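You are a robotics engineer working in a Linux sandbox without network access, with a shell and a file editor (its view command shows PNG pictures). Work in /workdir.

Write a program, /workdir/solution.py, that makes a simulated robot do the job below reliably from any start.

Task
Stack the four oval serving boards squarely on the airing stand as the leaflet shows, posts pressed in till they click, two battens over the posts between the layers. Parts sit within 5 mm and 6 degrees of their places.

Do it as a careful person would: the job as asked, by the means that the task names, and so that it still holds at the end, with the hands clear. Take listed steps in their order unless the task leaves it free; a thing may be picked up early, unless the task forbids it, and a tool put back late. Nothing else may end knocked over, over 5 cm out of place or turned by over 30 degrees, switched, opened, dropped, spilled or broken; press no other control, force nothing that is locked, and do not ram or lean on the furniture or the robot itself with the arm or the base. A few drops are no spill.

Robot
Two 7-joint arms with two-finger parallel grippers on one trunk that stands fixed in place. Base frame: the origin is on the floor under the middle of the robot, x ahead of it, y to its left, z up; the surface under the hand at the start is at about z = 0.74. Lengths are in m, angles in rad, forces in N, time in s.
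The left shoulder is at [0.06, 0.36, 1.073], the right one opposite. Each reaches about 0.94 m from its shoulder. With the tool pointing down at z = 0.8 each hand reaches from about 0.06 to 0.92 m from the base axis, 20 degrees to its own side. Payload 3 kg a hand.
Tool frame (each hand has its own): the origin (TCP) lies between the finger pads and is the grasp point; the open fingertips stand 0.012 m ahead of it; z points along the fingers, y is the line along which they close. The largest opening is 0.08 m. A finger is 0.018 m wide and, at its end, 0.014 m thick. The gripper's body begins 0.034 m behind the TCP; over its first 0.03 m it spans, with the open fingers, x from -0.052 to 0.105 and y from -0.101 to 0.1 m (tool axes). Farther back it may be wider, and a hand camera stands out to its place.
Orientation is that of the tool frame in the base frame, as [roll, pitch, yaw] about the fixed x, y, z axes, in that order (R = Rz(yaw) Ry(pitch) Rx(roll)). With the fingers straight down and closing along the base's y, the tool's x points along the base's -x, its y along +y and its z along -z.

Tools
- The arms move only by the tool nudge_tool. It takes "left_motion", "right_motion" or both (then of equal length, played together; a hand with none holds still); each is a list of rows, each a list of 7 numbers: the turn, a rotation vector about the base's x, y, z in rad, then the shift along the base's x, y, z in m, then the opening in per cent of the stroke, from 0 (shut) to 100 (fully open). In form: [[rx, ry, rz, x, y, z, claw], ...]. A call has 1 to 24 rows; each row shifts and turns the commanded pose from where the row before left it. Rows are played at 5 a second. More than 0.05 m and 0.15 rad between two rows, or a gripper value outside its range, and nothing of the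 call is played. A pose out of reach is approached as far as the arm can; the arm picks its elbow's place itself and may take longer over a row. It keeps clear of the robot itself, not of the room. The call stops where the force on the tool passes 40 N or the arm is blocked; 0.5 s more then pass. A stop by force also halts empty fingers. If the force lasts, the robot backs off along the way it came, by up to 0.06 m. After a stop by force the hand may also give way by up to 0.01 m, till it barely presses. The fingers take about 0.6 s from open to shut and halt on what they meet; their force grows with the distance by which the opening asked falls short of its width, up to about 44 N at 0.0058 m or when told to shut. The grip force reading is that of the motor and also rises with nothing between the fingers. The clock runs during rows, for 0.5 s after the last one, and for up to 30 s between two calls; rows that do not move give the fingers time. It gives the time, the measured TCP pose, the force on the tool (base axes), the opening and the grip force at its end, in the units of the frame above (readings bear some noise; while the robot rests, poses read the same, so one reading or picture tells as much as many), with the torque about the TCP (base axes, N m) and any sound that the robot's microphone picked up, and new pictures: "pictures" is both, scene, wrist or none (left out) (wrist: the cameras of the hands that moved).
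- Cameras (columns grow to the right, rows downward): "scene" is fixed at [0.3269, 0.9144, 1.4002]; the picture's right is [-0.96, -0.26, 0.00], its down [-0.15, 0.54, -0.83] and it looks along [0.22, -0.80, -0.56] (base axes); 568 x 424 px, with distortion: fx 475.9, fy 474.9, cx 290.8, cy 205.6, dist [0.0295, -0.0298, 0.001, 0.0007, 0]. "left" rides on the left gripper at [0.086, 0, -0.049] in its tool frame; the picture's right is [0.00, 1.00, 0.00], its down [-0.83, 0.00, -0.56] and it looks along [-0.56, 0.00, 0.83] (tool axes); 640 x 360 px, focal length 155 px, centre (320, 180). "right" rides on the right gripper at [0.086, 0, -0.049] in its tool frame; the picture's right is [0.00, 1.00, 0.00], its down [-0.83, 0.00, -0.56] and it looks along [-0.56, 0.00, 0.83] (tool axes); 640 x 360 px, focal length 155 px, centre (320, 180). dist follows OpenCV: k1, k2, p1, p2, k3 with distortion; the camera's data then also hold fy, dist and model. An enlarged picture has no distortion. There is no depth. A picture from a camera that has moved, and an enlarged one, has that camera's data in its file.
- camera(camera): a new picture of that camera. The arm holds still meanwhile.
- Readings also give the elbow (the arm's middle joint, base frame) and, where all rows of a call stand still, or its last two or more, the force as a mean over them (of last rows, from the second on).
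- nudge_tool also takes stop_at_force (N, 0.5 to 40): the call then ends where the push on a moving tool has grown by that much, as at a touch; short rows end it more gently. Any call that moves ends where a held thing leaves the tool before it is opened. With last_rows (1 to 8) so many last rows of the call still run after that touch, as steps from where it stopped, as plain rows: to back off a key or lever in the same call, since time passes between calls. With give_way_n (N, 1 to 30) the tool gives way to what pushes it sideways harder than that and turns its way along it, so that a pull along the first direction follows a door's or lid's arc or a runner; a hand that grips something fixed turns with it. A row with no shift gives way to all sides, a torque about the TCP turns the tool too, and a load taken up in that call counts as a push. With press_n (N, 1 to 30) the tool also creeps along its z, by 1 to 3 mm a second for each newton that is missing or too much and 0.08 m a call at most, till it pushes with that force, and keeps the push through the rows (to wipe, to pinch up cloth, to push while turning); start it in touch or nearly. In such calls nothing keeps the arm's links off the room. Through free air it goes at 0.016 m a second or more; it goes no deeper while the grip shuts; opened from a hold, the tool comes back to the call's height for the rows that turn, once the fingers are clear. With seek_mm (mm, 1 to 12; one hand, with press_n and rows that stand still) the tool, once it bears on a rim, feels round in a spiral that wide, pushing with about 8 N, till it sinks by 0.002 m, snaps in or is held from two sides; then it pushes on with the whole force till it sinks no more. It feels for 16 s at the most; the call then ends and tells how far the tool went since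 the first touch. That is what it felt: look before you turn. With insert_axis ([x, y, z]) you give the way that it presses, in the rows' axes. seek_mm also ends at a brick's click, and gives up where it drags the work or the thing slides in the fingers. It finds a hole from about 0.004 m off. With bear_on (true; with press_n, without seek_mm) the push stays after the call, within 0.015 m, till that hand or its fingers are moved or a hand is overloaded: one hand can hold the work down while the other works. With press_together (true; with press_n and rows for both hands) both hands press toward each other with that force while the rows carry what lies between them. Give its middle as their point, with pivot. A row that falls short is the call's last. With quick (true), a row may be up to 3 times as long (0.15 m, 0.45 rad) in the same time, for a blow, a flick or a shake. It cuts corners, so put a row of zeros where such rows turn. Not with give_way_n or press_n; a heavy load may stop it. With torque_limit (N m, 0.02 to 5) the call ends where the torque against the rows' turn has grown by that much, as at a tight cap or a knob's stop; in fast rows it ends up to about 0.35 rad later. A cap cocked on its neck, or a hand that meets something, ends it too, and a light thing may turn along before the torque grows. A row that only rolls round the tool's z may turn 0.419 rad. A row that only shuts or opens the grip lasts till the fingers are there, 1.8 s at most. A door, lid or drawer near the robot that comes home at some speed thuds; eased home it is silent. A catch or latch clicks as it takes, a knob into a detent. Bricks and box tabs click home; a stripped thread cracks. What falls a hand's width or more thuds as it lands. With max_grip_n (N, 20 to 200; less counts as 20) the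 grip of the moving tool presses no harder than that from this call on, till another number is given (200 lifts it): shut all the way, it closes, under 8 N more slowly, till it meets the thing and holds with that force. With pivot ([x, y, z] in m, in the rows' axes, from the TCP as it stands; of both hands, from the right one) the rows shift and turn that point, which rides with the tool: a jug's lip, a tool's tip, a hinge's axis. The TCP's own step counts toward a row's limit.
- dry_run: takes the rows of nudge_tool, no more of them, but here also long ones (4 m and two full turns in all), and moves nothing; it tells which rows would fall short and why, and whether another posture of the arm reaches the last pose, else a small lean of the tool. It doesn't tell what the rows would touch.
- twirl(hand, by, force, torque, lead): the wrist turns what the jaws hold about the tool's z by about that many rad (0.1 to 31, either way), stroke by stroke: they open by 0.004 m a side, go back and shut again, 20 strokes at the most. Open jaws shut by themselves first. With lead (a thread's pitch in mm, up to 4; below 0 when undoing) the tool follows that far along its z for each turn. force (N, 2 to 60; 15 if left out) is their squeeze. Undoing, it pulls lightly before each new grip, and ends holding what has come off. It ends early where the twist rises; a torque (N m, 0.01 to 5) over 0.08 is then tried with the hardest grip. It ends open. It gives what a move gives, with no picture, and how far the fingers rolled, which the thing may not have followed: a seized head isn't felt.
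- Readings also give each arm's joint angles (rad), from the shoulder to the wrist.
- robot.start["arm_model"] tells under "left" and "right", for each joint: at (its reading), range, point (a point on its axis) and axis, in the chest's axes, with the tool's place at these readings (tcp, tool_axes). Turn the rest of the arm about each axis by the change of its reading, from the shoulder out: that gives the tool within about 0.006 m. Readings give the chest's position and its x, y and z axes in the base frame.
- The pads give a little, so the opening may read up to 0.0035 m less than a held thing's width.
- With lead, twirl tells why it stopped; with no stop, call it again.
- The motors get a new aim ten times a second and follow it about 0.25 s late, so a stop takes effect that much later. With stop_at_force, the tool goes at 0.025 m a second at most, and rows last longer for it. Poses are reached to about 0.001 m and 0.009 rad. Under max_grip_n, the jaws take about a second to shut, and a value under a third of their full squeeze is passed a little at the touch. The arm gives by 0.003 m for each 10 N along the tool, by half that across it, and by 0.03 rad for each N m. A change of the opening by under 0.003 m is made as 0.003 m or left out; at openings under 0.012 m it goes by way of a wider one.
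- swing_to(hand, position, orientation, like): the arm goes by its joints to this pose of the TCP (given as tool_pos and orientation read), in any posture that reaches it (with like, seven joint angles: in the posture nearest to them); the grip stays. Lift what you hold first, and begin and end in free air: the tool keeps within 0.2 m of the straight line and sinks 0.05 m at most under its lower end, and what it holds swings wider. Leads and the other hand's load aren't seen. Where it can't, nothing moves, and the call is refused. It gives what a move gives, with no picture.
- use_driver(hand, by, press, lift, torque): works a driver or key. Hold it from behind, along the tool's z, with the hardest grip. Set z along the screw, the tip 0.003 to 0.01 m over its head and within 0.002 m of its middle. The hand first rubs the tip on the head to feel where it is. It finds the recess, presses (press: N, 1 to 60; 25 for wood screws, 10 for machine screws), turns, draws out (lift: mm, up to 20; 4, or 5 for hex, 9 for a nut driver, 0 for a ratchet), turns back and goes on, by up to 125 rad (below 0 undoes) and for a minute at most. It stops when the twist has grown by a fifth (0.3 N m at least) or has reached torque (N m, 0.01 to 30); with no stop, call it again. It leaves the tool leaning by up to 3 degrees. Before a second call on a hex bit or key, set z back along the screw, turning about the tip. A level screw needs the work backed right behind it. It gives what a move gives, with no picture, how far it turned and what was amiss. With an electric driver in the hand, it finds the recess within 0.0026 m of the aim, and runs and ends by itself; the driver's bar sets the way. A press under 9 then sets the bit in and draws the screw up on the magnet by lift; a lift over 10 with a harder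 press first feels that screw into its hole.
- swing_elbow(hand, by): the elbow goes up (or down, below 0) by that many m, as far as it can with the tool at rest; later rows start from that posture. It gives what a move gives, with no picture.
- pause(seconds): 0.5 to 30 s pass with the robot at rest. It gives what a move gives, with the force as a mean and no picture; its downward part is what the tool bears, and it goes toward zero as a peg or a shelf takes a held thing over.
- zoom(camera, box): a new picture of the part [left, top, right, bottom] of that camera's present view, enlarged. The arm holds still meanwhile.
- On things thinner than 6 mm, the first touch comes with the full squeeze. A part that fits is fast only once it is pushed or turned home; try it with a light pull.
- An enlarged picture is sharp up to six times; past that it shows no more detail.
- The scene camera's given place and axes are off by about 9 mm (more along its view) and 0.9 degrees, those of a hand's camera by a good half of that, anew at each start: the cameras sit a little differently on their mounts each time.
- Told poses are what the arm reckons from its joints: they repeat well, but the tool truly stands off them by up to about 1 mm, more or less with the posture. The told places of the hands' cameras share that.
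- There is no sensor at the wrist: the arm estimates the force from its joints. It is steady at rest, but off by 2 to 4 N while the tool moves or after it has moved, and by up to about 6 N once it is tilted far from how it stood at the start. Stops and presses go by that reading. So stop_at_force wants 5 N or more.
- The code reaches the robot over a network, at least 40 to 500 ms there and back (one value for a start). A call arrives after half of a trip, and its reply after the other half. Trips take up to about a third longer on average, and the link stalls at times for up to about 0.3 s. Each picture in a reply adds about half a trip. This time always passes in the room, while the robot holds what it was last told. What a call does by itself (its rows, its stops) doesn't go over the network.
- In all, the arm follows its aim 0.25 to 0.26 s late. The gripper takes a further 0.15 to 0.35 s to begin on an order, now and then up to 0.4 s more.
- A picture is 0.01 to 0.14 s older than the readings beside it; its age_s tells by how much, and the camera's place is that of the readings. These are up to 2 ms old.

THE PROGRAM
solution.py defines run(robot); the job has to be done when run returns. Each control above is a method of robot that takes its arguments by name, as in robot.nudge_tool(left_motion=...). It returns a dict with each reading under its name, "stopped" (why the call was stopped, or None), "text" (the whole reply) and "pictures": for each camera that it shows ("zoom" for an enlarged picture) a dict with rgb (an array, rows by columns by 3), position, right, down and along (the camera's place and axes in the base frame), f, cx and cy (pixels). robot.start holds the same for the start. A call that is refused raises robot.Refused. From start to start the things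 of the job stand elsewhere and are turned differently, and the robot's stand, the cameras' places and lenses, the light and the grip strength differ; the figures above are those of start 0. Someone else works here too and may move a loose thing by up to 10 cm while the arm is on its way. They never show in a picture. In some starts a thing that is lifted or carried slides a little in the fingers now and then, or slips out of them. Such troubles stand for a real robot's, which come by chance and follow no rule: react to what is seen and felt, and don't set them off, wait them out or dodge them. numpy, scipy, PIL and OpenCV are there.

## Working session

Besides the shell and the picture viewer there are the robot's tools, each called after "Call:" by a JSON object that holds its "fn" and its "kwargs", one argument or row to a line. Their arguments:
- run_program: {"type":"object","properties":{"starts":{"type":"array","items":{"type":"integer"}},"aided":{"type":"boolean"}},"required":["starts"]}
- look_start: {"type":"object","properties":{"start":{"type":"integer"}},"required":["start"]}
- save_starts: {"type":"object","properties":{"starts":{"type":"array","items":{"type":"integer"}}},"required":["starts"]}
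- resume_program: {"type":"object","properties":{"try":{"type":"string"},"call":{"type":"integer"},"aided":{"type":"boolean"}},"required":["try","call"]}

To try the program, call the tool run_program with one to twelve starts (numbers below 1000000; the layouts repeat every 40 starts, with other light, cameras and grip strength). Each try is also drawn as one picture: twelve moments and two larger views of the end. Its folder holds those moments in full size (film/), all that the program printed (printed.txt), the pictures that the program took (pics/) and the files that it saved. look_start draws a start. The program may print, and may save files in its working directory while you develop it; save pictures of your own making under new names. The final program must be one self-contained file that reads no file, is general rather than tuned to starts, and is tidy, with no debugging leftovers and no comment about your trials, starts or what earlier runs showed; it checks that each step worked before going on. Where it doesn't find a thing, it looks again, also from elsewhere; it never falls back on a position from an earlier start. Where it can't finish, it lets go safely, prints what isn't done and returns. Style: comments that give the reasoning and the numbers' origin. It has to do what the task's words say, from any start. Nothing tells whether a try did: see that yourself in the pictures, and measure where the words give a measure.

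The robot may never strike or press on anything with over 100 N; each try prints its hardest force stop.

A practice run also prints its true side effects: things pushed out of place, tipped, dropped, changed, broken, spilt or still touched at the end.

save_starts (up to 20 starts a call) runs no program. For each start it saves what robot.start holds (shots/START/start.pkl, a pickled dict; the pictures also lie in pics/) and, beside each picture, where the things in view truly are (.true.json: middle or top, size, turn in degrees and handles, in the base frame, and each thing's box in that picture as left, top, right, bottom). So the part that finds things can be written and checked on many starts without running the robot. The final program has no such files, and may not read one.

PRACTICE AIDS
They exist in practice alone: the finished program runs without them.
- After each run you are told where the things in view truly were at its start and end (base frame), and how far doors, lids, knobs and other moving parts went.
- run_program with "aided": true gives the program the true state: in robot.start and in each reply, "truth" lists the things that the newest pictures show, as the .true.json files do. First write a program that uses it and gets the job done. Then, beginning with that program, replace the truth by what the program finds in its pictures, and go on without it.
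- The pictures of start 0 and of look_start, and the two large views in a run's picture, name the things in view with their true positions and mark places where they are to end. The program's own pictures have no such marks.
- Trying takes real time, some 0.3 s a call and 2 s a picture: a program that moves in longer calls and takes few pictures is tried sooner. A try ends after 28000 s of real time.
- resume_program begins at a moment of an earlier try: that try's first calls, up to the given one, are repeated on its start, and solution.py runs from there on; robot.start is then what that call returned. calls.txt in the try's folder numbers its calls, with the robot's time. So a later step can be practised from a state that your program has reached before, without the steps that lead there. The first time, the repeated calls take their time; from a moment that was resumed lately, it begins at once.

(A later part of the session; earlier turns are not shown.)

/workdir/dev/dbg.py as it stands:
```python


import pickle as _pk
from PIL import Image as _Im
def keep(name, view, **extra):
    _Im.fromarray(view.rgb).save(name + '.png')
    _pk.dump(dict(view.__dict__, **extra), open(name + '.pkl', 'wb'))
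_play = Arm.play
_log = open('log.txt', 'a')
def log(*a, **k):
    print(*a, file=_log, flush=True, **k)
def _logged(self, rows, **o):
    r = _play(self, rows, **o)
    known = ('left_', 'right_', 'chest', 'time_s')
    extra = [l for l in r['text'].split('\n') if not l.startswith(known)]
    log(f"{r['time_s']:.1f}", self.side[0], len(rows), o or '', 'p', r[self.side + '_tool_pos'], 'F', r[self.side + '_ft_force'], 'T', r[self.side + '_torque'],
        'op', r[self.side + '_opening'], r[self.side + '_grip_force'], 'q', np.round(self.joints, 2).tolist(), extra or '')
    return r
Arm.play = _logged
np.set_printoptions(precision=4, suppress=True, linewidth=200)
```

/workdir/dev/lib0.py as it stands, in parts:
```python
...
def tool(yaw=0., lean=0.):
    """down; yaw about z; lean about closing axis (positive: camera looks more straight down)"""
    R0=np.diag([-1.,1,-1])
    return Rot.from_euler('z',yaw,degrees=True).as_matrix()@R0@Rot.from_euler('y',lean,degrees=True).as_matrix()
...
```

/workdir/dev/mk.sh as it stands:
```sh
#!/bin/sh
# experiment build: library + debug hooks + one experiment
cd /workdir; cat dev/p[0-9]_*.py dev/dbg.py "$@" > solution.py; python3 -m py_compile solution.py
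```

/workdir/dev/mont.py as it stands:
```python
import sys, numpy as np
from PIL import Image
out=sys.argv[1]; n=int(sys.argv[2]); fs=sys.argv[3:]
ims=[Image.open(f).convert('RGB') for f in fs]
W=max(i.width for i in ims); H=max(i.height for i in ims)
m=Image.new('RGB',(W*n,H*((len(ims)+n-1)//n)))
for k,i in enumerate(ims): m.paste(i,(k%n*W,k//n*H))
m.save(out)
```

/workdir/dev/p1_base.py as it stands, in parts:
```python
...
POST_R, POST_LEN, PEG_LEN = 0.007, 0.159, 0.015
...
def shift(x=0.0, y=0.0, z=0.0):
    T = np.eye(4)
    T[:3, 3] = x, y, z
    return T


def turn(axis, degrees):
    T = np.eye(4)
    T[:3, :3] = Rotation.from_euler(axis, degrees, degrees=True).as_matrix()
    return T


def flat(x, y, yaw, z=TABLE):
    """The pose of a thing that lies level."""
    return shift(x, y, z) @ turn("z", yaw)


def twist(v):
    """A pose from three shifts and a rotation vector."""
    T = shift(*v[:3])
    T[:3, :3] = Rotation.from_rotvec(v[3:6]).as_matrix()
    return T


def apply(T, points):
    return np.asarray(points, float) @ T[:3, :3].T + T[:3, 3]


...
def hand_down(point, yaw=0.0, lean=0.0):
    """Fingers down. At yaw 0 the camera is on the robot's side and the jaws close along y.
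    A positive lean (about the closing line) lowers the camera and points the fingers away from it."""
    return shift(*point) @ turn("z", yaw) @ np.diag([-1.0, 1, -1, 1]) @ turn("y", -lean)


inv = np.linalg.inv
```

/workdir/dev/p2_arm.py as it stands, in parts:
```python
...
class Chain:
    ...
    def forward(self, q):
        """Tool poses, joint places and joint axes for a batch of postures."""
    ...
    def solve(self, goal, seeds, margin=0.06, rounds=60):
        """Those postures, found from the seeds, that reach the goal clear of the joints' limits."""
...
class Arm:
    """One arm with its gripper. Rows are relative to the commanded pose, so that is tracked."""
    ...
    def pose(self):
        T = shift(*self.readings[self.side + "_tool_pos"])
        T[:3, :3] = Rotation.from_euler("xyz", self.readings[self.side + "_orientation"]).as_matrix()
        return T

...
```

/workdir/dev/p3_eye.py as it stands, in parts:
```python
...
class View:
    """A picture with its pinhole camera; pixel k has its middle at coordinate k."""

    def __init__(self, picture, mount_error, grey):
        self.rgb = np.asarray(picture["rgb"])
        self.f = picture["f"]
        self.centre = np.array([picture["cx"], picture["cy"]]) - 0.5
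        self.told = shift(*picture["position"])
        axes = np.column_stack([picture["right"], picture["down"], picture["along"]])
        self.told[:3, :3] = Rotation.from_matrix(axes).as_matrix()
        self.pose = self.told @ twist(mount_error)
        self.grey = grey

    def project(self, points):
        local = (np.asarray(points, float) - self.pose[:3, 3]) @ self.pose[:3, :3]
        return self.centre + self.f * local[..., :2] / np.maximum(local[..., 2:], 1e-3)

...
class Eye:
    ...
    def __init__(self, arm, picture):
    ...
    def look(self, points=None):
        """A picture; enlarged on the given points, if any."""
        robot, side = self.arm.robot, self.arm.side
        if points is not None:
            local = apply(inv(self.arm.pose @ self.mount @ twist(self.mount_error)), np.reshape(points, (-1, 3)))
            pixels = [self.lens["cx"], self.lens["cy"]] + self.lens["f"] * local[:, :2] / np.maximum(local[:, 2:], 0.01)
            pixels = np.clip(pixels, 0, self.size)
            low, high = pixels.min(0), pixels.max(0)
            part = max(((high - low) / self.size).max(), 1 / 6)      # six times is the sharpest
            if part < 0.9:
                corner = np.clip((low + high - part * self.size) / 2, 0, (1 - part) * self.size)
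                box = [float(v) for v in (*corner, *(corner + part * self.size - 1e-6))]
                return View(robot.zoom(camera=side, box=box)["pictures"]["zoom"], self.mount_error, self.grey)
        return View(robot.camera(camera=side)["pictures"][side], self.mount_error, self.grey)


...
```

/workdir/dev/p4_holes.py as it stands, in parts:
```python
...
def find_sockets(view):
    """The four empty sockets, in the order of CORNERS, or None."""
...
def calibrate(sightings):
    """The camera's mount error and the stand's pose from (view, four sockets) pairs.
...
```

```bash
cd /workdir/runs/008_start0; sed -n '29,75p' log.txt | cut -c1-420 | sed 's/ q \[[^]]*\]//' | grep -v '^   err.*None' ; echo ...; grep -A1 -E "press_n|stop_at" log.txt | tail -24| sed 's/ q \[[^]]*\]//' | cut -c1-500; python3 ../../dev/mont.py /tmp/a.png 2 ov0.png ow0.png in0.png ov2.png ow2.png in2.png
```

```text
True
28.1 l 24  p [0.4854, 0.0379, 0.9788] F [0.8, -0.9, 0.9] T [0.25, 0.29, 0.18] op 0.0801 0.2 ["left joints allow a turn about the tool's z of: [5.061, -0.524]"]
True
[ 0.0048  0.001   0.0046 -0.0022  0.0021  0.0014]
[[ 0.5279  0.1268]
 [ 0.5311 -0.0428]
 [ 0.7037 -0.0395]
 [ 0.7006  0.1301]]
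[[ 0.2844 -0.4174  0.0265 -0.312   0.0779 -0.4901  0.2345 -0.5129]
 [-0.0802  0.1642 -0.0954 -0.1518 -0.0681 -0.2397  0.0854 -0.0249]
 [-0.1138  0.7839 -0.0241  0.277   0.1913  0.235   0.2183  0.7804]
 [-0.0323  0.017   0.0604 -0.0252  0.0422 -0.039   0.0416  0.0059]
 [ 0.001  -0.0743  0.1136 -0.0295  0.1391  0.0739 -0.0784 -0.0171]
 [ 0.1419  0.2562  0.2887  0.8601 -0.0964  1.134  -0.1781  0.4514]
 [-0.1776 -0.5498 -0.0743 -0.5119  0.018  -0.3933 -0.281  -0.428 ]
 [-0.0233 -0.18   -0.2955 -0.1067 -0.304  -0.2808 -0.0423 -0.2548]]
[[ 0.019   0.9998  0.      0.6158]
 [-0.9998  0.019   0.      0.0437]
 [ 0.      0.      1.      0.74  ]
 [ 0.      0.      0.      1.    ]] -88.91381092038917 0.002107226739960722
30.8 l 8  p [0.7713, 0.1442, 0.9878] F [-0.3, -1.3, 0.9] T [0.24, 0.06, 0.02] op 0.0801 0.0 ["left joints allow a turn about the tool's z of: [4.363, -2.094]"]
32.5 l 2  p [0.771, 0.1434, 0.928] F [-0.2, -0.6, 0.2] T [0.21, 0.01, 0.12] op 0.0257 0.1 ["left joints allow a turn about the tool's z of: [4.363, -2.094]"]
33.7 l 3  p [0.7712, 0.1434, 0.8887] F [-0.7, -0.9, 1.0] T [0.19, 0.07, 0.17] op 0.0257 0.1 ["left joints allow a turn about the tool's z of: [4.363, -2.094]"]
35.1 l 2  p [0.7714, 0.1433, 0.8884] F [-0.5, -0.9, 0.8] T [0.16, 0.08, 0.17] op 0.0139 43.6 ["left joints allow a turn about the tool's z of: [4.363, -2.094]"]
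36.4 l 4  p [0.7712, 0.1433, 0.9178] F [0.9, -1.0, -1.1] T [0.21, 0.25, -0.09] op 0.0139 45.0 ["left joints allow a turn about the tool's z of: [4.363, -2.094]"]
38.0 l 5  p [0.771, 0.1429, 1.0782] F [-0.1, -1.5, 0.4] T [0.26, 0.11, 0.1] op 0.0139 44.1 ["left joints allow a turn about the tool's z of: [4.189, -1.92]"]
39.1 l 2  p [0.7033, 0.1327, 1.0799] F [0.3, -1.1, 0.0] T [0.26, 0.23, 0.15] op 0.0139 43.4 ["left joints allow a turn about the tool's z of: [4.189, -1.745]"]
40.5 l 4  p [0.7036, 0.1326, 0.9441] F [0.1, -1.1, 1.4] T [0.3, 0.33, 0.09] op 0.0139 44.4 ["left joints allow a turn about the tool's z of: [4.538, -2.269]"]
41.9 l 4  p [0.7038, 0.133, 0.9264] F [0.2, -1.8, 2.1] T [0.36, 0.21, 0.3] op 0.0139 44.0 ["left joints allow a turn about the tool's z of: [4.538, -2.269]"]
44.0 l 8 {'stop_at_force': 6} p [0.7037, 0.1327, 0.9233] F [0.4, -1.9, 1.6] T [0.24, 0.18, 0.27] op 0.0139 43.4 ["left joints allow a turn about the tool's z of: [4.538, -2.269]", "stopped in row 5 (left hand): the force on the tool changed by as much as was asked; the commanded pose now lies on the row's line, as far along as the tool got"]
   err [ 1.5265  1.3889 12.3   ] [-0.1988 -0.0113 -0.1445] stopped in row 5 (left hand): the force on the tool changed by as much as was asked; the commanded pose now lies on the row's line, as far along as the tool got
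45.1 l 3  p [0.7037, 0.1327, 0.9233] F [0.5, -1.9, 1.7] T [0.23, 0.17, 0.27] op 0.0139 43.8 ["left joints allow a turn about the tool's z of: [4.538, -2.269]"]
62.3 l 5 {'press_n': 10, 'seek_mm': 3, 'insert_axis': [0, 0, -1]} p [0.7046, 0.1304, 0.9227] F [1.2, 0.5, 8.4] T [0.55, 0.17, 0.13] op 0.0139 44.1 ["left joints allow a turn about the tool's z of: [4.538, -2.269]", 'the left tool went since the first touch: [0.0006, -0.0022, -0.0006]']
depth 0.300000000000078 [ 2.4265 -0.9111]
64.5 l 8 {'press_n': 28, 'insert_axis': [0, 0, -1]} p [0.705, 0.1283, 0.9224] F [-0.4, -1.1, 26.7] T [0.39, 0.45, 0.09] op 0.0139 44.4 ["left joints allow a turn about the tool's z of: [4.538, -2.269]"]
depth 0.6000000000000449 [ 2.8265 -3.0111]
66.6 l 2  p [0.7057, 0.129, 0.9225] F [0.4, -1.7, 0.4] T [0.33, 0.11, 0.12] op 0.0399 0.1 ["left joints allow a turn about the tool's z of: [4.538, -2.269]"]
67.8 l 3  p [0.7031, 0.1295, 1.0054] F [0.0, -1.1, 0.2] T [0.19, 0.06, 0.06] op 0.0399 0.0 ["left joints allow a turn about the tool's z of: [4.538, -2.269]"]
...
--
83.1 l 8 {'stop_at_force': 6} p [0.7039, -0.0396, 0.893] F [0.2, -1.2, 0.4] T [0.13, 0.06, 0.24] op 0.0139 44.4 ["left joints allow a turn about the tool's z of: [4.712, -1.745]"]
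   err [ -1.534   1.058 -18.   ] [0.0872 0.6189 0.229 ] None
--
101.5 l 5 {'press_n': 10, 'seek_mm': 3, 'insert_axis': [0, 0, -1]} p [0.7059, -0.0416, 0.8923] F [-1.4, 1.0, 8.1] T [0.34, 0.29, 0.12] op 0.0139 44.1 ["left joints allow a turn about the tool's z of: [4.712, -1.745]", 'the left tool went since the first touch: [0.0016, -0.0017, -0.0002]']
depth 30.70000000000006 [ 0.466 -0.942]
103.6 l 8 {'press_n': 28, 'insert_axis': [0, 0, -1]} p [0.7053, -0.0417, 0.8914] F [-6.9, 5.4, 27.8] T [0.52, 0.4, 0.21] op 0.0139 44.0 ["left joints allow a turn about the tool's z of: [4.712, -1.745]", 'heard: snap']
depth 31.600000000000072 [-0.134 -1.042]
--
124.2 l 8 {'stop_at_force': 6} p [0.5267, 0.1279, 0.9066] F [-0.2, -1.4, 1.2] T [0.33, 0.07, 0.07] op 0.0139 43.3 ["left joints allow a turn about the tool's z of: [4.538, -1.396]", "stopped in row 4 (left hand): the force on the tool changed by as much as was asked; the commanded pose now lies on the row's line, as far along as the tool got"]
   err [ 0.4949 -0.0748 -4.4   ] [ 0.0892  0.504  -0.1826] stopped in row 4 (left hand): the force on the tool changed by as much as was asked; the commanded pose now lies on the row's line, as far along as the tool got
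--
142.5 l 5 {'press_n': 10, 'seek_mm': 3, 'insert_axis': [0, 0, -1]} p [0.5273, 0.1253, 0.9061] F [2.3, 3.1, 7.3] T [0.48, 0.12, 0.07] op 0.0139 44.3 ["left joints allow a turn about the tool's z of: [4.538, -1.396]", 'the left tool went since the first touch: [0.0004, -0.0024, -0.0005]']
depth 16.900000000000027 [ 1.0949 -2.6748]
144.7 l 8 {'press_n': 28, 'insert_axis': [0, 0, -1]} p [0.5276, 0.1235, 0.906] F [-0.4, 2.5, 27.4] T [0.77, 0.49, 0.07] op 0.0139 43.8 ["left joints allow a turn about the tool's z of: [4.887, -1.396]"]
depth 17.000000000000014 [ 1.3949 -4.4748]
--
163.6 l 8 {'stop_at_force': 6} p [0.5276, -0.0429, 0.9083] F [-0.1, 0.1, 1.2] T [0.17, 0.19, 0.22] op 0.0139 43.9 ["left joints allow a turn about the tool's z of: [5.061, -1.92]", "stopped in row 5 (left hand): the force on the tool changed by as much as was asked; the commanded pose now lies on the row's line, as far along as the tool got"]
   err [-1.8657  1.0943 -2.7   ] [-0.6996  0.3859  0.4225] stopped in row 5 (left hand): the force on the tool changed by as much as was asked; the commanded pose now lies on the row's line, as far along as the tool got
--
181.9 l 5 {'press_n': 10, 'seek_mm': 3, 'insert_axis': [0, 0, -1]} p [0.5285, -0.0455, 0.9074] F [1.8, 1.7, 6.8] T [0.36, 0.08, 0.01] op 0.0139 44.4 ["left joints allow a turn about the tool's z of: [5.061, -1.92]", 'the left tool went since the first touch: [0.0006, -0.0024, -0.0008]']
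depth 15.600000000000058 [-0.9657 -1.5057]
184.1 l 8 {'press_n': 28, 'insert_axis': [0, 0, -1]} p [0.529, -0.0474, 0.9072] F [-1.1, 1.7, 27.9] T [0.34, 0.36, 0.16] op 0.0139 44.0 ["left joints allow a turn about the tool's z of: [5.061, -1.92]"]
depth 15.800000000000036 [-0.4657 -3.4057]
```

View /tmp/a.png

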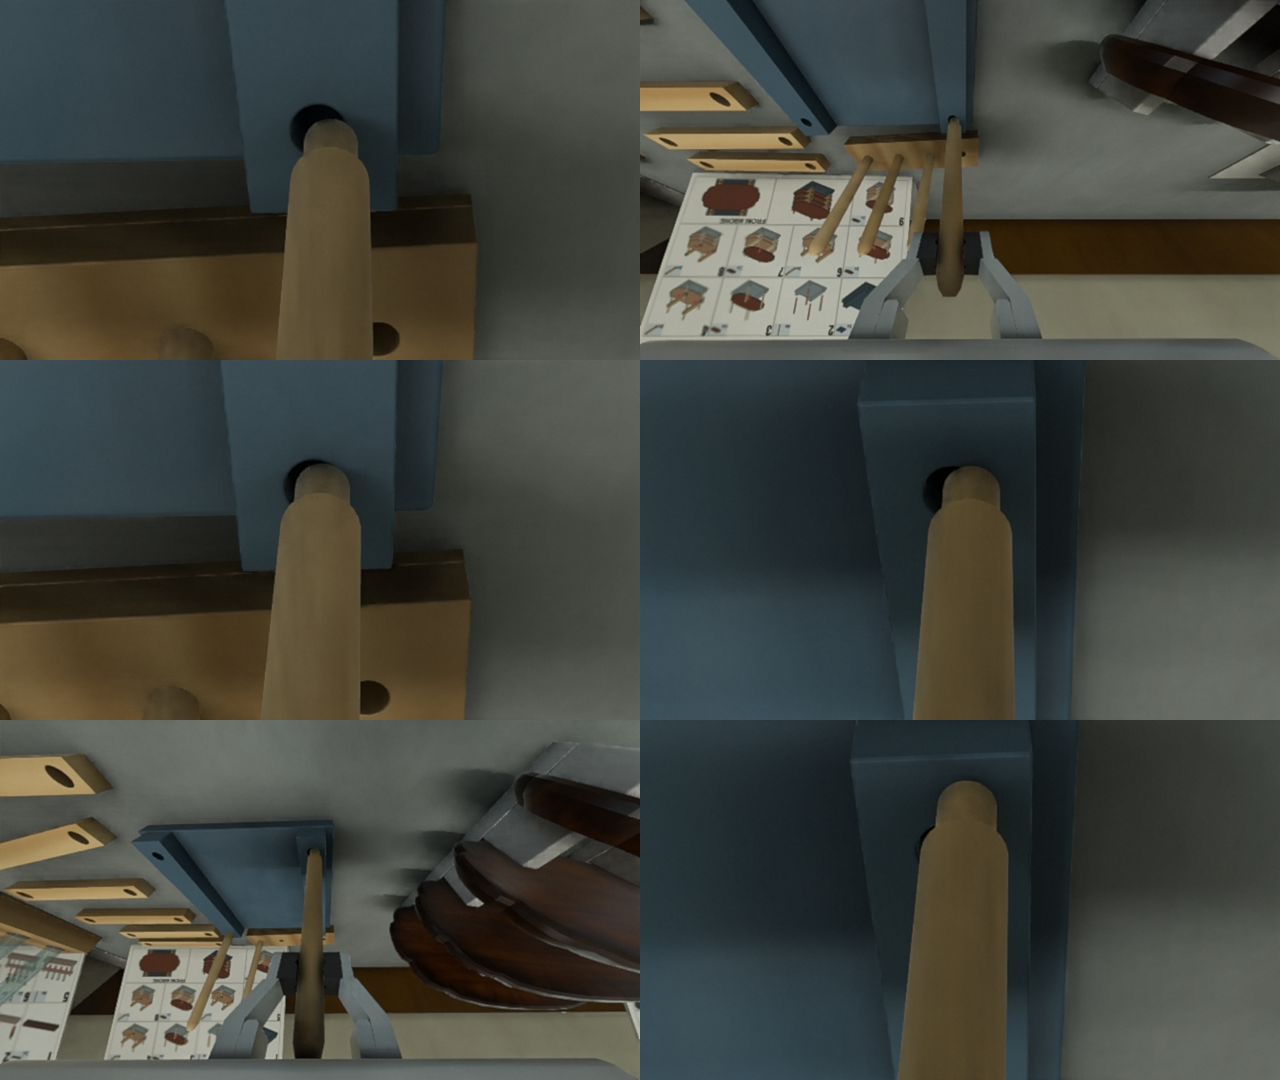

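```bash
cd /workdir/runs/008_start0; sed -n '69,100p' log.txt | sed 's/"left joints allow[^"]*"//; s/ T \[[^]]*\]//' | cut -c1-250; grep -n "" calls.txt | sed -n 36,42p; cat > /tmp/a.py <<'E'
import pickle,sys
for p in ['p1_base','p2_arm','p3_eye','p4_holes']: exec(open(f'/workdir/dev/{p}.py').read())
np.set_printoptions(precision=4,suppress=True,linewidth=200)
def load(f):
    v=View.__new__(View); v.__dict__.update(pickle.load(open(f,'rb'))); return v
S=[]
for i in range(8):
    v=load(f'cal{i}.pkl'); S.append((v,find_sockets(v)))
m,P,res=calibrate(S); print(np.linalg.norm(P-np.roll(P,1,0),axis=1))
for sc in (.99,1.01):
    S2=[]
    for v,f in S:
        w=load('cal0.pkl'); w.__dict__.update(v.__dict__); w.f*=sc; S2.append((w,find_sockets(w)))
    m,P,res=calibrate(S2); print(sc,m,res.std(),np.linalg.norm(P-np.roll(P,1,0),axis=1))
print(calibrate(S)[2].std())
E
python3 /tmp/a.py
```

```text
45.1 l 3  p [0.7037, 0.1327, 0.9233] F [0.5, -1.9, 1.7] op 0.0139 43.8 q [0.56, 0.48, -0.22, 1.89, 0.03, 0.53, 0.35] []
62.3 l 5 {'press_n': 10, 'seek_mm': 3, 'insert_axis': [0, 0, -1]} p [0.7046, 0.1304, 0.9227] F [1.2, 0.5, 8.4] op 0.0139 44.1 q [0.56, 0.49, -0.22, 1.88, 0.0, 0.53, 0.35] [, 'the left tool went since the first touch: [0.0006, -0.0022, -0.0006]']
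depth 0.300000000000078 [ 2.4265 -0.9111]
64.5 l 8 {'press_n': 28, 'insert_axis': [0, 0, -1]} p [0.705, 0.1283, 0.9224] F [-0.4, -1.1, 26.7] op 0.0139 44.4 q [0.56, 0.49, -0.22, 1.88, 0.01, 0.52, 0.37] []
depth 0.6000000000000449 [ 2.8265 -3.0111]
66.6 l 2  p [0.7057, 0.129, 0.9225] F [0.4, -1.7, 0.4] op 0.0399 0.1 q [0.56, 0.49, -0.22, 1.88, 0.01, 0.52, 0.37] []
67.8 l 3  p [0.7031, 0.1295, 1.0054] F [0.0, -1.1, 0.2] op 0.0399 0.0 q [0.56, 0.36, -0.22, 1.84, -0.01, 0.7, 0.37] []
   err [ -1.9   1.2 -17. ] [ 0.057   0.6874 -0.0994] None
69.1 l 3  p [0.7708, 0.0932, 0.9705] F [-0.1, -1.4, 0.4] op 0.0799 0.1 q [0.52, 0.65, -0.19, 1.47, 0.03, 0.8, 0.36] []
   err [ -2.2   1.2 -17.5] [ 0.0896  0.7332 -0.1828] None
70.8 l 2  p [0.7713, 0.0929, 0.9104] F [-0.2, -1.1, 0.6] op 0.026 0.1 q [0.52, 0.73, -0.18, 1.5, 0.03, 0.7, 0.38] []
   err [ -1.7   0.9 -17.6] [0.0877 0.7334 0.1143] None
72.0 l 3  p [0.7716, 0.093, 0.8716] F [-0.4, -1.2, 3.1] op 0.026 0.1 q [0.51, 0.79, -0.17, 1.5, 0.04, 0.63, 0.38] []
   err [ -1.4   1.  -16.4] [0.0872 0.6189 0.229 ] None
73.4 l 2  p [0.7716, 0.0929, 0.8716] F [-0.2, -1.5, 3.8] op 0.0139 43.0 q [0.51, 0.79, -0.17, 1.5, 0.04, 0.63, 0.38] []
74.8 l 4  p [0.7707, 0.0934, 0.9008] F [0.4, -1.1, -1.6] op 0.0139 43.8 q [0.52, 0.74, -0.18, 1.5, 0.03, 0.68, 0.38] []
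   err [ -2.3   1.4 -17.2] [0.0877 0.7334 0.1143] None
76.3 l 5  p [0.7709, 0.0932, 1.0609] F [-0.7, -0.7, 0.3] op 0.0139 44.4 q [0.52, 0.56, -0.18, 1.37, 0.01, 0.98, 0.37] []
   err [ -2.1   1.2 -17.1] [0.0877 0.7334 0.1143] None
77.7 l 4  p [0.7033, -0.0396, 1.062] F [0.0, -0.4, 0.2] op 0.0139 44.2 q [0.7, 0.57, -0.16, 1.35, -0.07, 1.02, 0.61] []
   err [ -2.134   1.058 -18.   ] [0.1979 0.7337 0.2578] None
79.1 l 4  p [0.704, -0.0394, 0.9267] F [-0.4, -0.9, 1.0] op 0.0139 44.1 q [0.72, 0.71, -0.18, 1.48, -0.04, 0.75, 0.62] []
   err [ -1.434   1.258 -16.3  ] [-0.0235  0.5041  0.1999] None
80.5 l 4  p [0.704, -0.0394, 0.9088] F [-0.1, -0.1, 0.4] op 0.0139 43.8 q [0.72, 0.73, -0.18, 1.48, -0.04, 0.72, 0.62] []
   err [ -1.434   1.258 -17.2  ] [0.0872 0.6189 0.229 ] None
83.1 l 8 {'stop_at_force': 6} p [0.7039, -0.0396, 0.893] F [0.2, -1.2, 0.4] op 0.0139 44.4 q [0.72, 0.76, -0.18, 1.48, -0.03, 0.7, 0.62] []
   err [ -1.534   1.058 -18.   ] [0.0872 0.6189 0.229 ] None
84.3 l 3  p [0.7039, -0.0396, 0.8932] F [0.2, -1.2, 0.4] op 0.0139 43.3 q [0.72, 0.76, -0.18, 1.48, -0.03, 0.7, 0.62] []
101.5 l 5 {'press_n': 10, 'seek_mm': 3, 'insert_axis': [0, 0, -1]} p [0.7059, -0.0416, 0.8923] F [-1.4, 1.0, 8.1] op 0.0139 44.1 q [0.71, 0.77, -0.17, 1.47, -0.05, 0.71, 0.63] [, 'the left tool went since the first touch: [0.0016, -0.0017, -0.0002]']
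depth 30.70000000000006 [ 0.466 -0.942]
103.6 l 8 {'press_n': 28, 'insert_axis': [0, 0, -1]} p [0.7053, -0.0417, 0.8914] F [-6.9, 5.4, 27.8] op 0.0139 44.0 q [0.71, 0.77, -0.17, 1.47, -0.04, 0.7, 0.64] [, 'heard: snap']
depth 31.600000000000072 [-0.134 -1.042]
36:36 64.6 s zoom
37:37 66.6 s nudge_tool
38:38 67.8 s nudge_tool
39:39 69.1 s nudge_tool
40:40 69.2 s zoom
41:41 70.8 s nudge_tool
42:42 72.0 s nudge_tool
[0.1727 0.1697 0.1726 0.1697]
0.99 [ 0.0048  0.0008  0.0057 -0.0037  0.0021  0.0015] 0.0003652783549656191 [0.1734 0.1703 0.1733 0.1705]
1.01 [ 0.0048  0.001   0.0039 -0.0007  0.0021  0.0013] 0.00033400291387717843 [0.1717 0.1688 0.1715 0.1686]
0.00031610384003567083
```

```bash
cd /workdir
sed -i 's/^HOLE_X, HOLE_Y = .*/HOLE_X, HOLE_Y = 0.085, 0.0865/' dev/p1_base.py
cat > dev/p5_fit.py <<'E'


# ----------------------------------------------------------------------------
# Shapes, as lists of (convex point set, colour), and fitting their outlines to pictures
# ----------------------------------------------------------------------------
def box(x, y, z):
    return np.array([[a, b, c] for a in x for b in y for c in z], float)


def turned(*rings):
    """A round body from (radius, height) pairs."""
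    angles = np.linspace(0, 2 * np.pi, 24, endpoint=False)
    return np.array([[r * np.cos(a), r * np.sin(a), z] for r, z in rings for a in angles])


def placed(T, shape):
    return [(apply(T, points), colour) for points, colour in shape]


def board_shape():
    """Origin in its middle, z toward the large face. Three lobes each way; the underside is undercut."""
    lobes = [[(0, 77), (30, 76.5), (60, 74.5), (85, 71.5), (105, 67), (111, 64)],
             [(111, 64), (118, 63.5), (132, 55), (143, 42), (146.5, 30)],
             [(146.5, 30), (153, 25), (158, 14), (160, 0)]]
    profile = [(2.5, 9), (0, 6.5), (0, 2.5), (4, -4), (13, -9)]     # inset and height, mm
    return [(np.array([[sx * x * (1 - inset / 160), sy * y * (1 - inset / 77), z] for x, y in lobe
                       for inset, z in profile for sx in (-1, 1) for sy in (-1, 1)]) / 1000, "dark")
            for lobe in lobes]


# The post's origin is the end of its peg; the batten's is its middle, with x along it.
POST_SHAPE = [(turned((0.005, 0), (0.005, PEG_LEN)), "pale"),
              (turned((POST_R, PEG_LEN), (POST_R, POST_LEN - 0.01), (0.0035, POST_LEN)), "pale")]
BOARD_SHAPE = board_shape()


def finger_shape(opening):
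    """The fingers and the palm in the tool frame, as things that hide others."""
    shape = [(box((-0.03, 0.028), (-0.06, 0.06), (-0.036, -0.04)), None)]
    for s in (-1, 1):
        a = s * opening / 2
        shape.append((box((-0.011, 0.011), (a - s * 0.002, a + s * 0.016), (-0.011, 0.013)), None))
        shape.append((np.vstack([box((-0.012, 0.012), (a + s * 0.005, a + s * 0.017), (-0.008,)),
                                 box((-0.013, 0.013), (a + s * 0.008, a + s * 0.028), (-0.024, -0.036))]), None))
    return shape


def tone(view, colour):
    """An image that is higher on things of this colour than on what lies round them."""
    r, g, b = cv2.split(view.balanced)
    if colour == "pale":
        return r + 0.5 * g - 1.5 * b
    if colour == "blue":
        return 2.5 * (b - r)
    return 0.6 * r - g - 0.6 * b


def outline(view, shape, spacing=5.0):
    """Points on the visible outline of a shape (later parts lie in front), their outward
    directions in the picture, and their colours. Parts of colour None only hide others."""
    height, width = view.rgb.shape[:2]
    labels = np.full((height, width), -1, np.int32)
    points, normals, owners = [np.zeros((0, 3))], [np.zeros((0, 2))], [np.zeros(0, int)]
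    for index, (corners, colour) in enumerate(shape):
        depth = apply(inv(view.pose), corners)[:, 2]
        if depth.min() < 0.008:
            continue
        pixels = view.project(corners)
        hull = cv2.convexHull(pixels.astype(np.float32), returnPoints=False)[:, 0]
        cv2.fillConvexPoly(labels, np.round(pixels[hull] * 8).astype(np.int32), index, shift=3)
        if colour is None:
            continue
        a, b = hull, np.roll(hull, -1)
        sides = pixels[b] - pixels[a]
        ends = np.cumsum(np.linalg.norm(sides, axis=1))
        along = np.arange(spacing / 2, ends[-1], spacing)
        k = np.searchsorted(ends, along)
        length = np.linalg.norm(sides[k], axis=1)
        part = 1 - (ends[k] - along) / length
        part = part * depth[a[k]] / (part * depth[a[k]] + (1 - part) * depth[b[k]])
        points.append(corners[a[k]] + part[:, None] * (corners[b[k]] - corners[a[k]]))
        normals.append(sides[k][:, ::-1] * [1, -1] / length[:, None])
        owners.append(np.full(len(k), index))
    points, normals, owners = np.vstack(points), np.vstack(normals), np.concatenate(owners)
    pixels = view.project(points)
    inside = np.all((pixels > 5) & (pixels < [width - 6, height - 6]), axis=1)
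    points, normals, owners, pixels = points[inside], normals[inside], owners[inside], pixels[inside]
    colours = np.array([str(colour) for _, colour in shape] + [""])
    inner, outer = (labels[tuple(np.round(pixels + d * normals).astype(int).T[::-1])] for d in (-2, 2.5))
    seen = (colours[inner] == colours[owners]) & (colours[outer] != colours[owners]) & (outer < owners)
    return points[seen], normals[seen], colours[owners[seen]]


def edges_near(view, points, normals, colours, reach):
    """For each outline point: the offset in pixels of the best edge within reach (m), and its strength."""
    pixels = view.project(points)
    span = np.maximum(2.0, reach * view.f / apply(inv(view.pose), points)[:, 2])
    steps = np.linspace(-1, 1, 41)
    offsets = span[:, None] * steps
    fall = np.zeros(offsets.shape, np.float32)
    for colour in set(colours):
        mine = colours == colour
        image = view.tones.get(colour)
        if image is None:
            image = view.tones[colour] = tone(view, colour)
        gap = np.maximum(1.0, span[mine, None] / 20)
        inner, outer = ((pixels[mine, None] + (offsets[mine] + s * gap)[..., None] * normals[mine, None]).astype(np.float32)
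                        for s in (-1, 1))
        fall[mine] = (cv2.remap(image, inner, None, cv2.INTER_LINEAR, borderMode=cv2.BORDER_REPLICATE)
                      - cv2.remap(image, outer, None, cv2.INTER_LINEAR, borderMode=cv2.BORDER_REPLICATE))
    best = (np.minimum(fall, 0.25) * (1 - 0.4 * steps ** 2) + 0.1 * fall).argmax(1)
    rows = np.arange(len(best))
    near = np.abs(offsets - offsets[rows, best, None]) <= np.maximum(2.0, span[:, None] / 10)
    peak = (fall * near).max(1)
    weight = np.maximum(fall - 0.7 * peak[:, None], 0) * near + 1e-12 * near
    return (weight * offsets).sum(1) / weight.sum(1), peak


def fit_shape(views, shape, pose_of, spread, reaches, behind=(), in_front=(), start=None):
    """Fit a shape's outline to the edges in the views. pose_of maps the unknowns, which are
    expected within spread of zero, to its pose. Returns the unknowns and the share of the
    outline that lies on an edge."""
    spread = np.array(spread, float)
    p = np.zeros(len(spread)) if start is None else np.array(start, float)
    share = 0.0
    for reach in reaches:
        T, matches, total = pose_of(p), [], 0
        for view in views:
            others = [(points, None if colour is None else colour) for points, colour in behind]
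            points, normals, colours = outline(view, placed(T, shape) + hiders(in_front) + view.fingers, behind=others) \
                if False else outline(view, placed(T, shape) + hiders(in_front) + view.fingers)
            if len(points) == 0:
                continue
            offsets, strength = edges_near(view, points, normals, colours, reach)
            good = strength > 0.05
            total += len(points)
            scale = apply(inv(view.pose), points[good])[:, 2] / view.f
            matches.append((view, apply(inv(T), points[good]), normals[good] * scale[:, None],
                            view.project(points[good]) + offsets[good, None] * normals[good]))
        if sum(len(m[1]) for m in matches) < 10:
            return p, 0.0

        def misses(q):
            T = pose_of(q)
            return np.concatenate([np.sum((v.project(apply(T, local)) - seen) * across, 1)
                                   for v, local, across, seen in matches])

        # Reweighted least squares: edges that belong to other things lose their say.
        tolerance = reach / 4
        for _ in range(4):
            miss = misses(p)
            weight = 1 / (1 + (miss / tolerance) ** 2) / tolerance ** 2 * 30 / len(miss)
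            J = np.column_stack([(misses(p + 1e-3 * d) - miss) / 1e-3 for d in np.diag(spread)])
            p = p - spread * np.linalg.solve(J.T @ (weight[:, None] * J) + np.eye(len(p)), J.T @ (weight * miss) + p / spread)
        share = np.sum(np.abs(misses(p)) < max(2 * tolerance, 0.0006)) / total
    return p, share


def hiders(shape):
    return [(points, None) for points, _ in shape]
E
python3 - <<'E'
import re
s=open('/workdir/dev/p5_fit.py').read()
a=s.index("            others = ["); b=s.index("            if len(points) == 0:")
s=s[:a]+"            points, normals, colours = outline(view, placed(T, shape) + hiders(in_front) + view.fingers)\n"+s[b:]
s=s.replace("reaches, behind=(), in_front=()","reaches, in_front=()")
open('/workdir/dev/p5_fit.py','w').write(s)
s=open('/workdir/dev/p3_eye.py').read()
s=s.replace("def __init__(self, picture, mount_error, grey):","def __init__(self, picture, mount_error, grey, fingers=()):").replace("        self.grey = grey\n\n    def project","        self.grey, self.fingers, self.tones = grey, list(fingers), {}\n\n    def project")
s=s.replace("robot, side = self.arm.robot, self.arm.side\n","robot, side = self.arm.robot, self.arm.side\n        known = self.mount_error, self.grey, placed(self.arm.pose, finger_shape(self.arm.opening))\n").replace("self.mount_error, self.grey)","*known)")
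open('/workdir/dev/p3_eye.py','w').write(s)
s=open('/workdir/dev/dbg.py').read()
s=s.replace("known = ('left_', 'right_', 'chest', 'time_s')","known = ('left_', 'right_', 'chest', 'time_s', 'left joints allow', 'right joints allow')").replace("dict(view.__dict__, **extra)","dict(view.__dict__, tones={}, **extra)")
open('/workdir/dev/dbg.py','w').write(s)
E
cat > dev/off.py <<'E'
import pickle,glob,json,sys,time
for _p in sorted(glob.glob('/workdir/dev/p[0-9]_*.py')): exec(compile(open(_p).read(),_p,'exec'))
from PIL import Image
np.set_printoptions(precision=4,suppress=True,linewidth=200)
def load(f):
    v=View.__new__(View); v.fingers=[]; v.__dict__.update(pickle.load(open(f,'rb'))); v.tones={}; return v
def draw(v,shape,k=1,gamma=1):
    im=cv2.resize((255*(v.rgb/255.)**gamma).astype(np.uint8),None,fx=k,fy=k,interpolation=cv2.INTER_CUBIC)
    P,N,C=outline(v,shape+v.fingers)
    for u in v.project(P): cv2.circle(im,tuple(np.round((u+.5)*k-.5).astype(int)),0 if k==1 else 1,(0,255,0),-1)
    return im
def show(ims,n,f='/tmp/a.png'):
    H=max(i.shape[0] for i in ims); W=max(i.shape[1] for i in ims)
    m=np.zeros((H*((len(ims)+n-1)//n),W*n,3),np.uint8)
    for k,i in enumerate(ims): m[k//n*H:k//n*H+i.shape[0],k%n*W:k%n*W+i.shape[1]]=i if i.ndim==3 else i[...,None]
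    Image.fromarray(m).save(f)
def start(s): return pickle.load(open(f'/workdir/shots/{s}/start.pkl','rb'))
def truth(s):
    T={}
    for c in ['scene','left','right']:
        for t in json.load(open(f'/workdir/shots/{s}/pics/000_{c}.true.json'))['things']: T[(t['name'],tuple(t['centre']))]=t
    o={}
    for k in sorted(T): o.setdefault(k[0],[]).append(T[k])
    return o
E
cat > /tmp/a.py <<'E'
exec(open('/workdir/dev/off.py').read())
D='runs/008_start0/'; ims=[]
for k in range(4):
    vs=[load(D+f'o{n}{k}.pkl') for n in 'vw']; tool=vs[0].tool
    for v in vs: v.fingers=placed(tool,finger_shape(.014))
    G=tool@inv(hand_down([0,0,0],0,15))
    f=lambda p: G@twist(p)@shift(z=-(.141 if k==0 else .124))
    t=time.time(); p,sh=fit_shape(vs,POST_SHAPE,f,[.004,.001,.01,.01,.05,1e-6],[.008,.004,.002,.001,.001]); print(p,sh,(f(p)[:3,3]-vs[0].hole)*1000,time.time()-t)
    if k in(0,2): ims+=[draw(v,placed(f(p),POST_SHAPE)) for v in vs]
show(ims,2)
d=start(0); L=Arm(None,'left',d)
stand=flat(.617,.043,-89); rng=np.random.default_rng(0)
for th in (20,35,45):
  for opt in (1,2):
    G=shift(0,-.049,0)@turn('x',-90)@turn('z',180 if opt==1 else 0)
    B=stand@shift(0,.06,.042)@turn('x',-th)@shift(0,-.06,.009)
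    Q=L.chain.solve(B@G,rng.uniform(L.chain.low,L.chain.high,(200,7)))
    _,P,_=L.chain.forward(Q); mar=np.minimum(Q-L.chain.low,L.chain.high-Q).min(1)
    print(th,opt,len(Q),(B@G)[:3,1])
    for i in np.argsort(-mar*(P[:,3,2]>1.1))[:3]: print('   ',np.round(Q[i],2),'elbow',np.round(P[i,3],2),'wrist',np.round(P[i,4],2),round(mar[i],2))
E
python3 /tmp/a.py
```

```text
[-0.0017 -0.0001 -0.0017 -0.004   0.0041 -0.    ] 0.6516129032258065 [-0.319   0.585   1.7167] 0.02877521514892578
[ 0.0034  0.0003  0.0007 -0.0044  0.0391  0.    ] 0.7657142857142857 [-4.1655  1.1466  3.6249] 0.021685123443603516
[-0.0003  0.0001  0.002   0.0009  0.003  -0.    ] 0.8070175438596491 [-1.858   0.9723  3.5504] 0.020798444747924805
[ 0.002   0.0001 -0.0006  0.0013  0.0018 -0.    ] 0.8922155688622755 [-1.1255  0.3625  4.8206] 0.022403955459594727
20 1 79 [0.342  0.006  0.9397]
    [ 1.11  0.6  -0.41  2.18 -2.22  0.78  1.39] elbow [0.2  0.16 1.29] wrist [0.41 0.06 0.98] 0.65
    [ 1.27  0.66 -0.58  2.16 -2.19  0.7   1.45] elbow [0.18 0.14 1.28] wrist [0.41 0.05 0.98] 0.62
    [ 0.84  0.55 -0.14  2.19 -2.26  0.89  1.3 ] elbow [0.23 0.19 1.3 ] wrist [0.41 0.06 0.98] 0.61
20 2 69 [-0.342  -0.006  -0.9397]
    [-1.5  -0.94  2.17  2.1  -2.15  0.42 -1.43] elbow [0.11 0.07 1.22] wrist [0.41 0.03 0.98] 0.7
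    [-1.51 -0.92  2.18  2.11 -2.15  0.43 -1.44] elbow [0.11 0.08 1.23] wrist [0.41 0.03 0.98] 0.68
    [ 1.23  0.64 -0.53  2.17 -2.2   0.73 -1.71] elbow [0.18 0.14 1.28] wrist [0.41 0.05 0.98] 0.66
35 1 87 [0.5735 0.01   0.8192]
    [ 1.13  0.56 -0.57  2.08 -2.08  0.36  1.18] elbow [0.2  0.17 1.3 ] wrist [0.47 0.07 1.04] 0.78
    [ 1.07  0.54 -0.5   2.08 -2.08  0.39  1.15] elbow [0.2  0.18 1.31] wrist [0.47 0.08 1.04] 0.78
    [ 0.91  0.5  -0.33  2.1  -2.08  0.46  1.09] elbow [0.22 0.2  1.31] wrist [0.47 0.08 1.03] 0.78
35 2 100 [-0.5735 -0.01   -0.8192]
    [ 1.11  0.56 -0.55  2.08 -2.08  0.37 -1.97] elbow [0.2  0.18 1.3 ] wrist [0.47 0.08 1.04] 0.78
    [ 1.14  0.57 -0.59  2.08 -2.08  0.35 -1.96] elbow [0.2  0.17 1.3 ] wrist [0.47 0.07 1.04] 0.78
    [ 1.21  0.6  -0.66  2.07 -2.08  0.32 -1.92] elbow [0.19 0.16 1.3 ] wrist [0.47 0.07 1.04] 0.78
45 1 88 [0.707  0.0123 0.7071]
    [ 0.52  0.47 -0.    2.06 -1.82  0.38  0.67] elbow [0.25 0.25 1.32] wrist [0.5  0.11 1.05] 0.96
    [ 0.13  0.5   0.42  2.08 -1.89  0.54  0.6 ] elbow [0.27 0.3  1.31] wrist [0.49 0.11 1.05] 0.96
    [-0.03  0.55  0.6   2.09 -1.92  0.61  0.57] elbow [0.28 0.32 1.31] wrist [0.49 0.12 1.05] 0.94
45 2 118 [-0.707  -0.0123 -0.7071]
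    [ 0.36  0.47  0.18  2.07 -1.85  0.44 -2.5 ] elbow [0.26 0.27 1.32] wrist [0.5  0.11 1.05] 0.97
    [ 0.31  0.48  0.22  2.07 -1.85  0.46 -2.51] elbow [0.26 0.28 1.32] wrist [0.5  0.11 1.05] 0.96
    [ 0.29  0.48  0.25  2.07 -1.86  0.47 -2.51] elbow [0.26 0.28 1.32] wrist [0.5  0.11 1.05] 0.96
```

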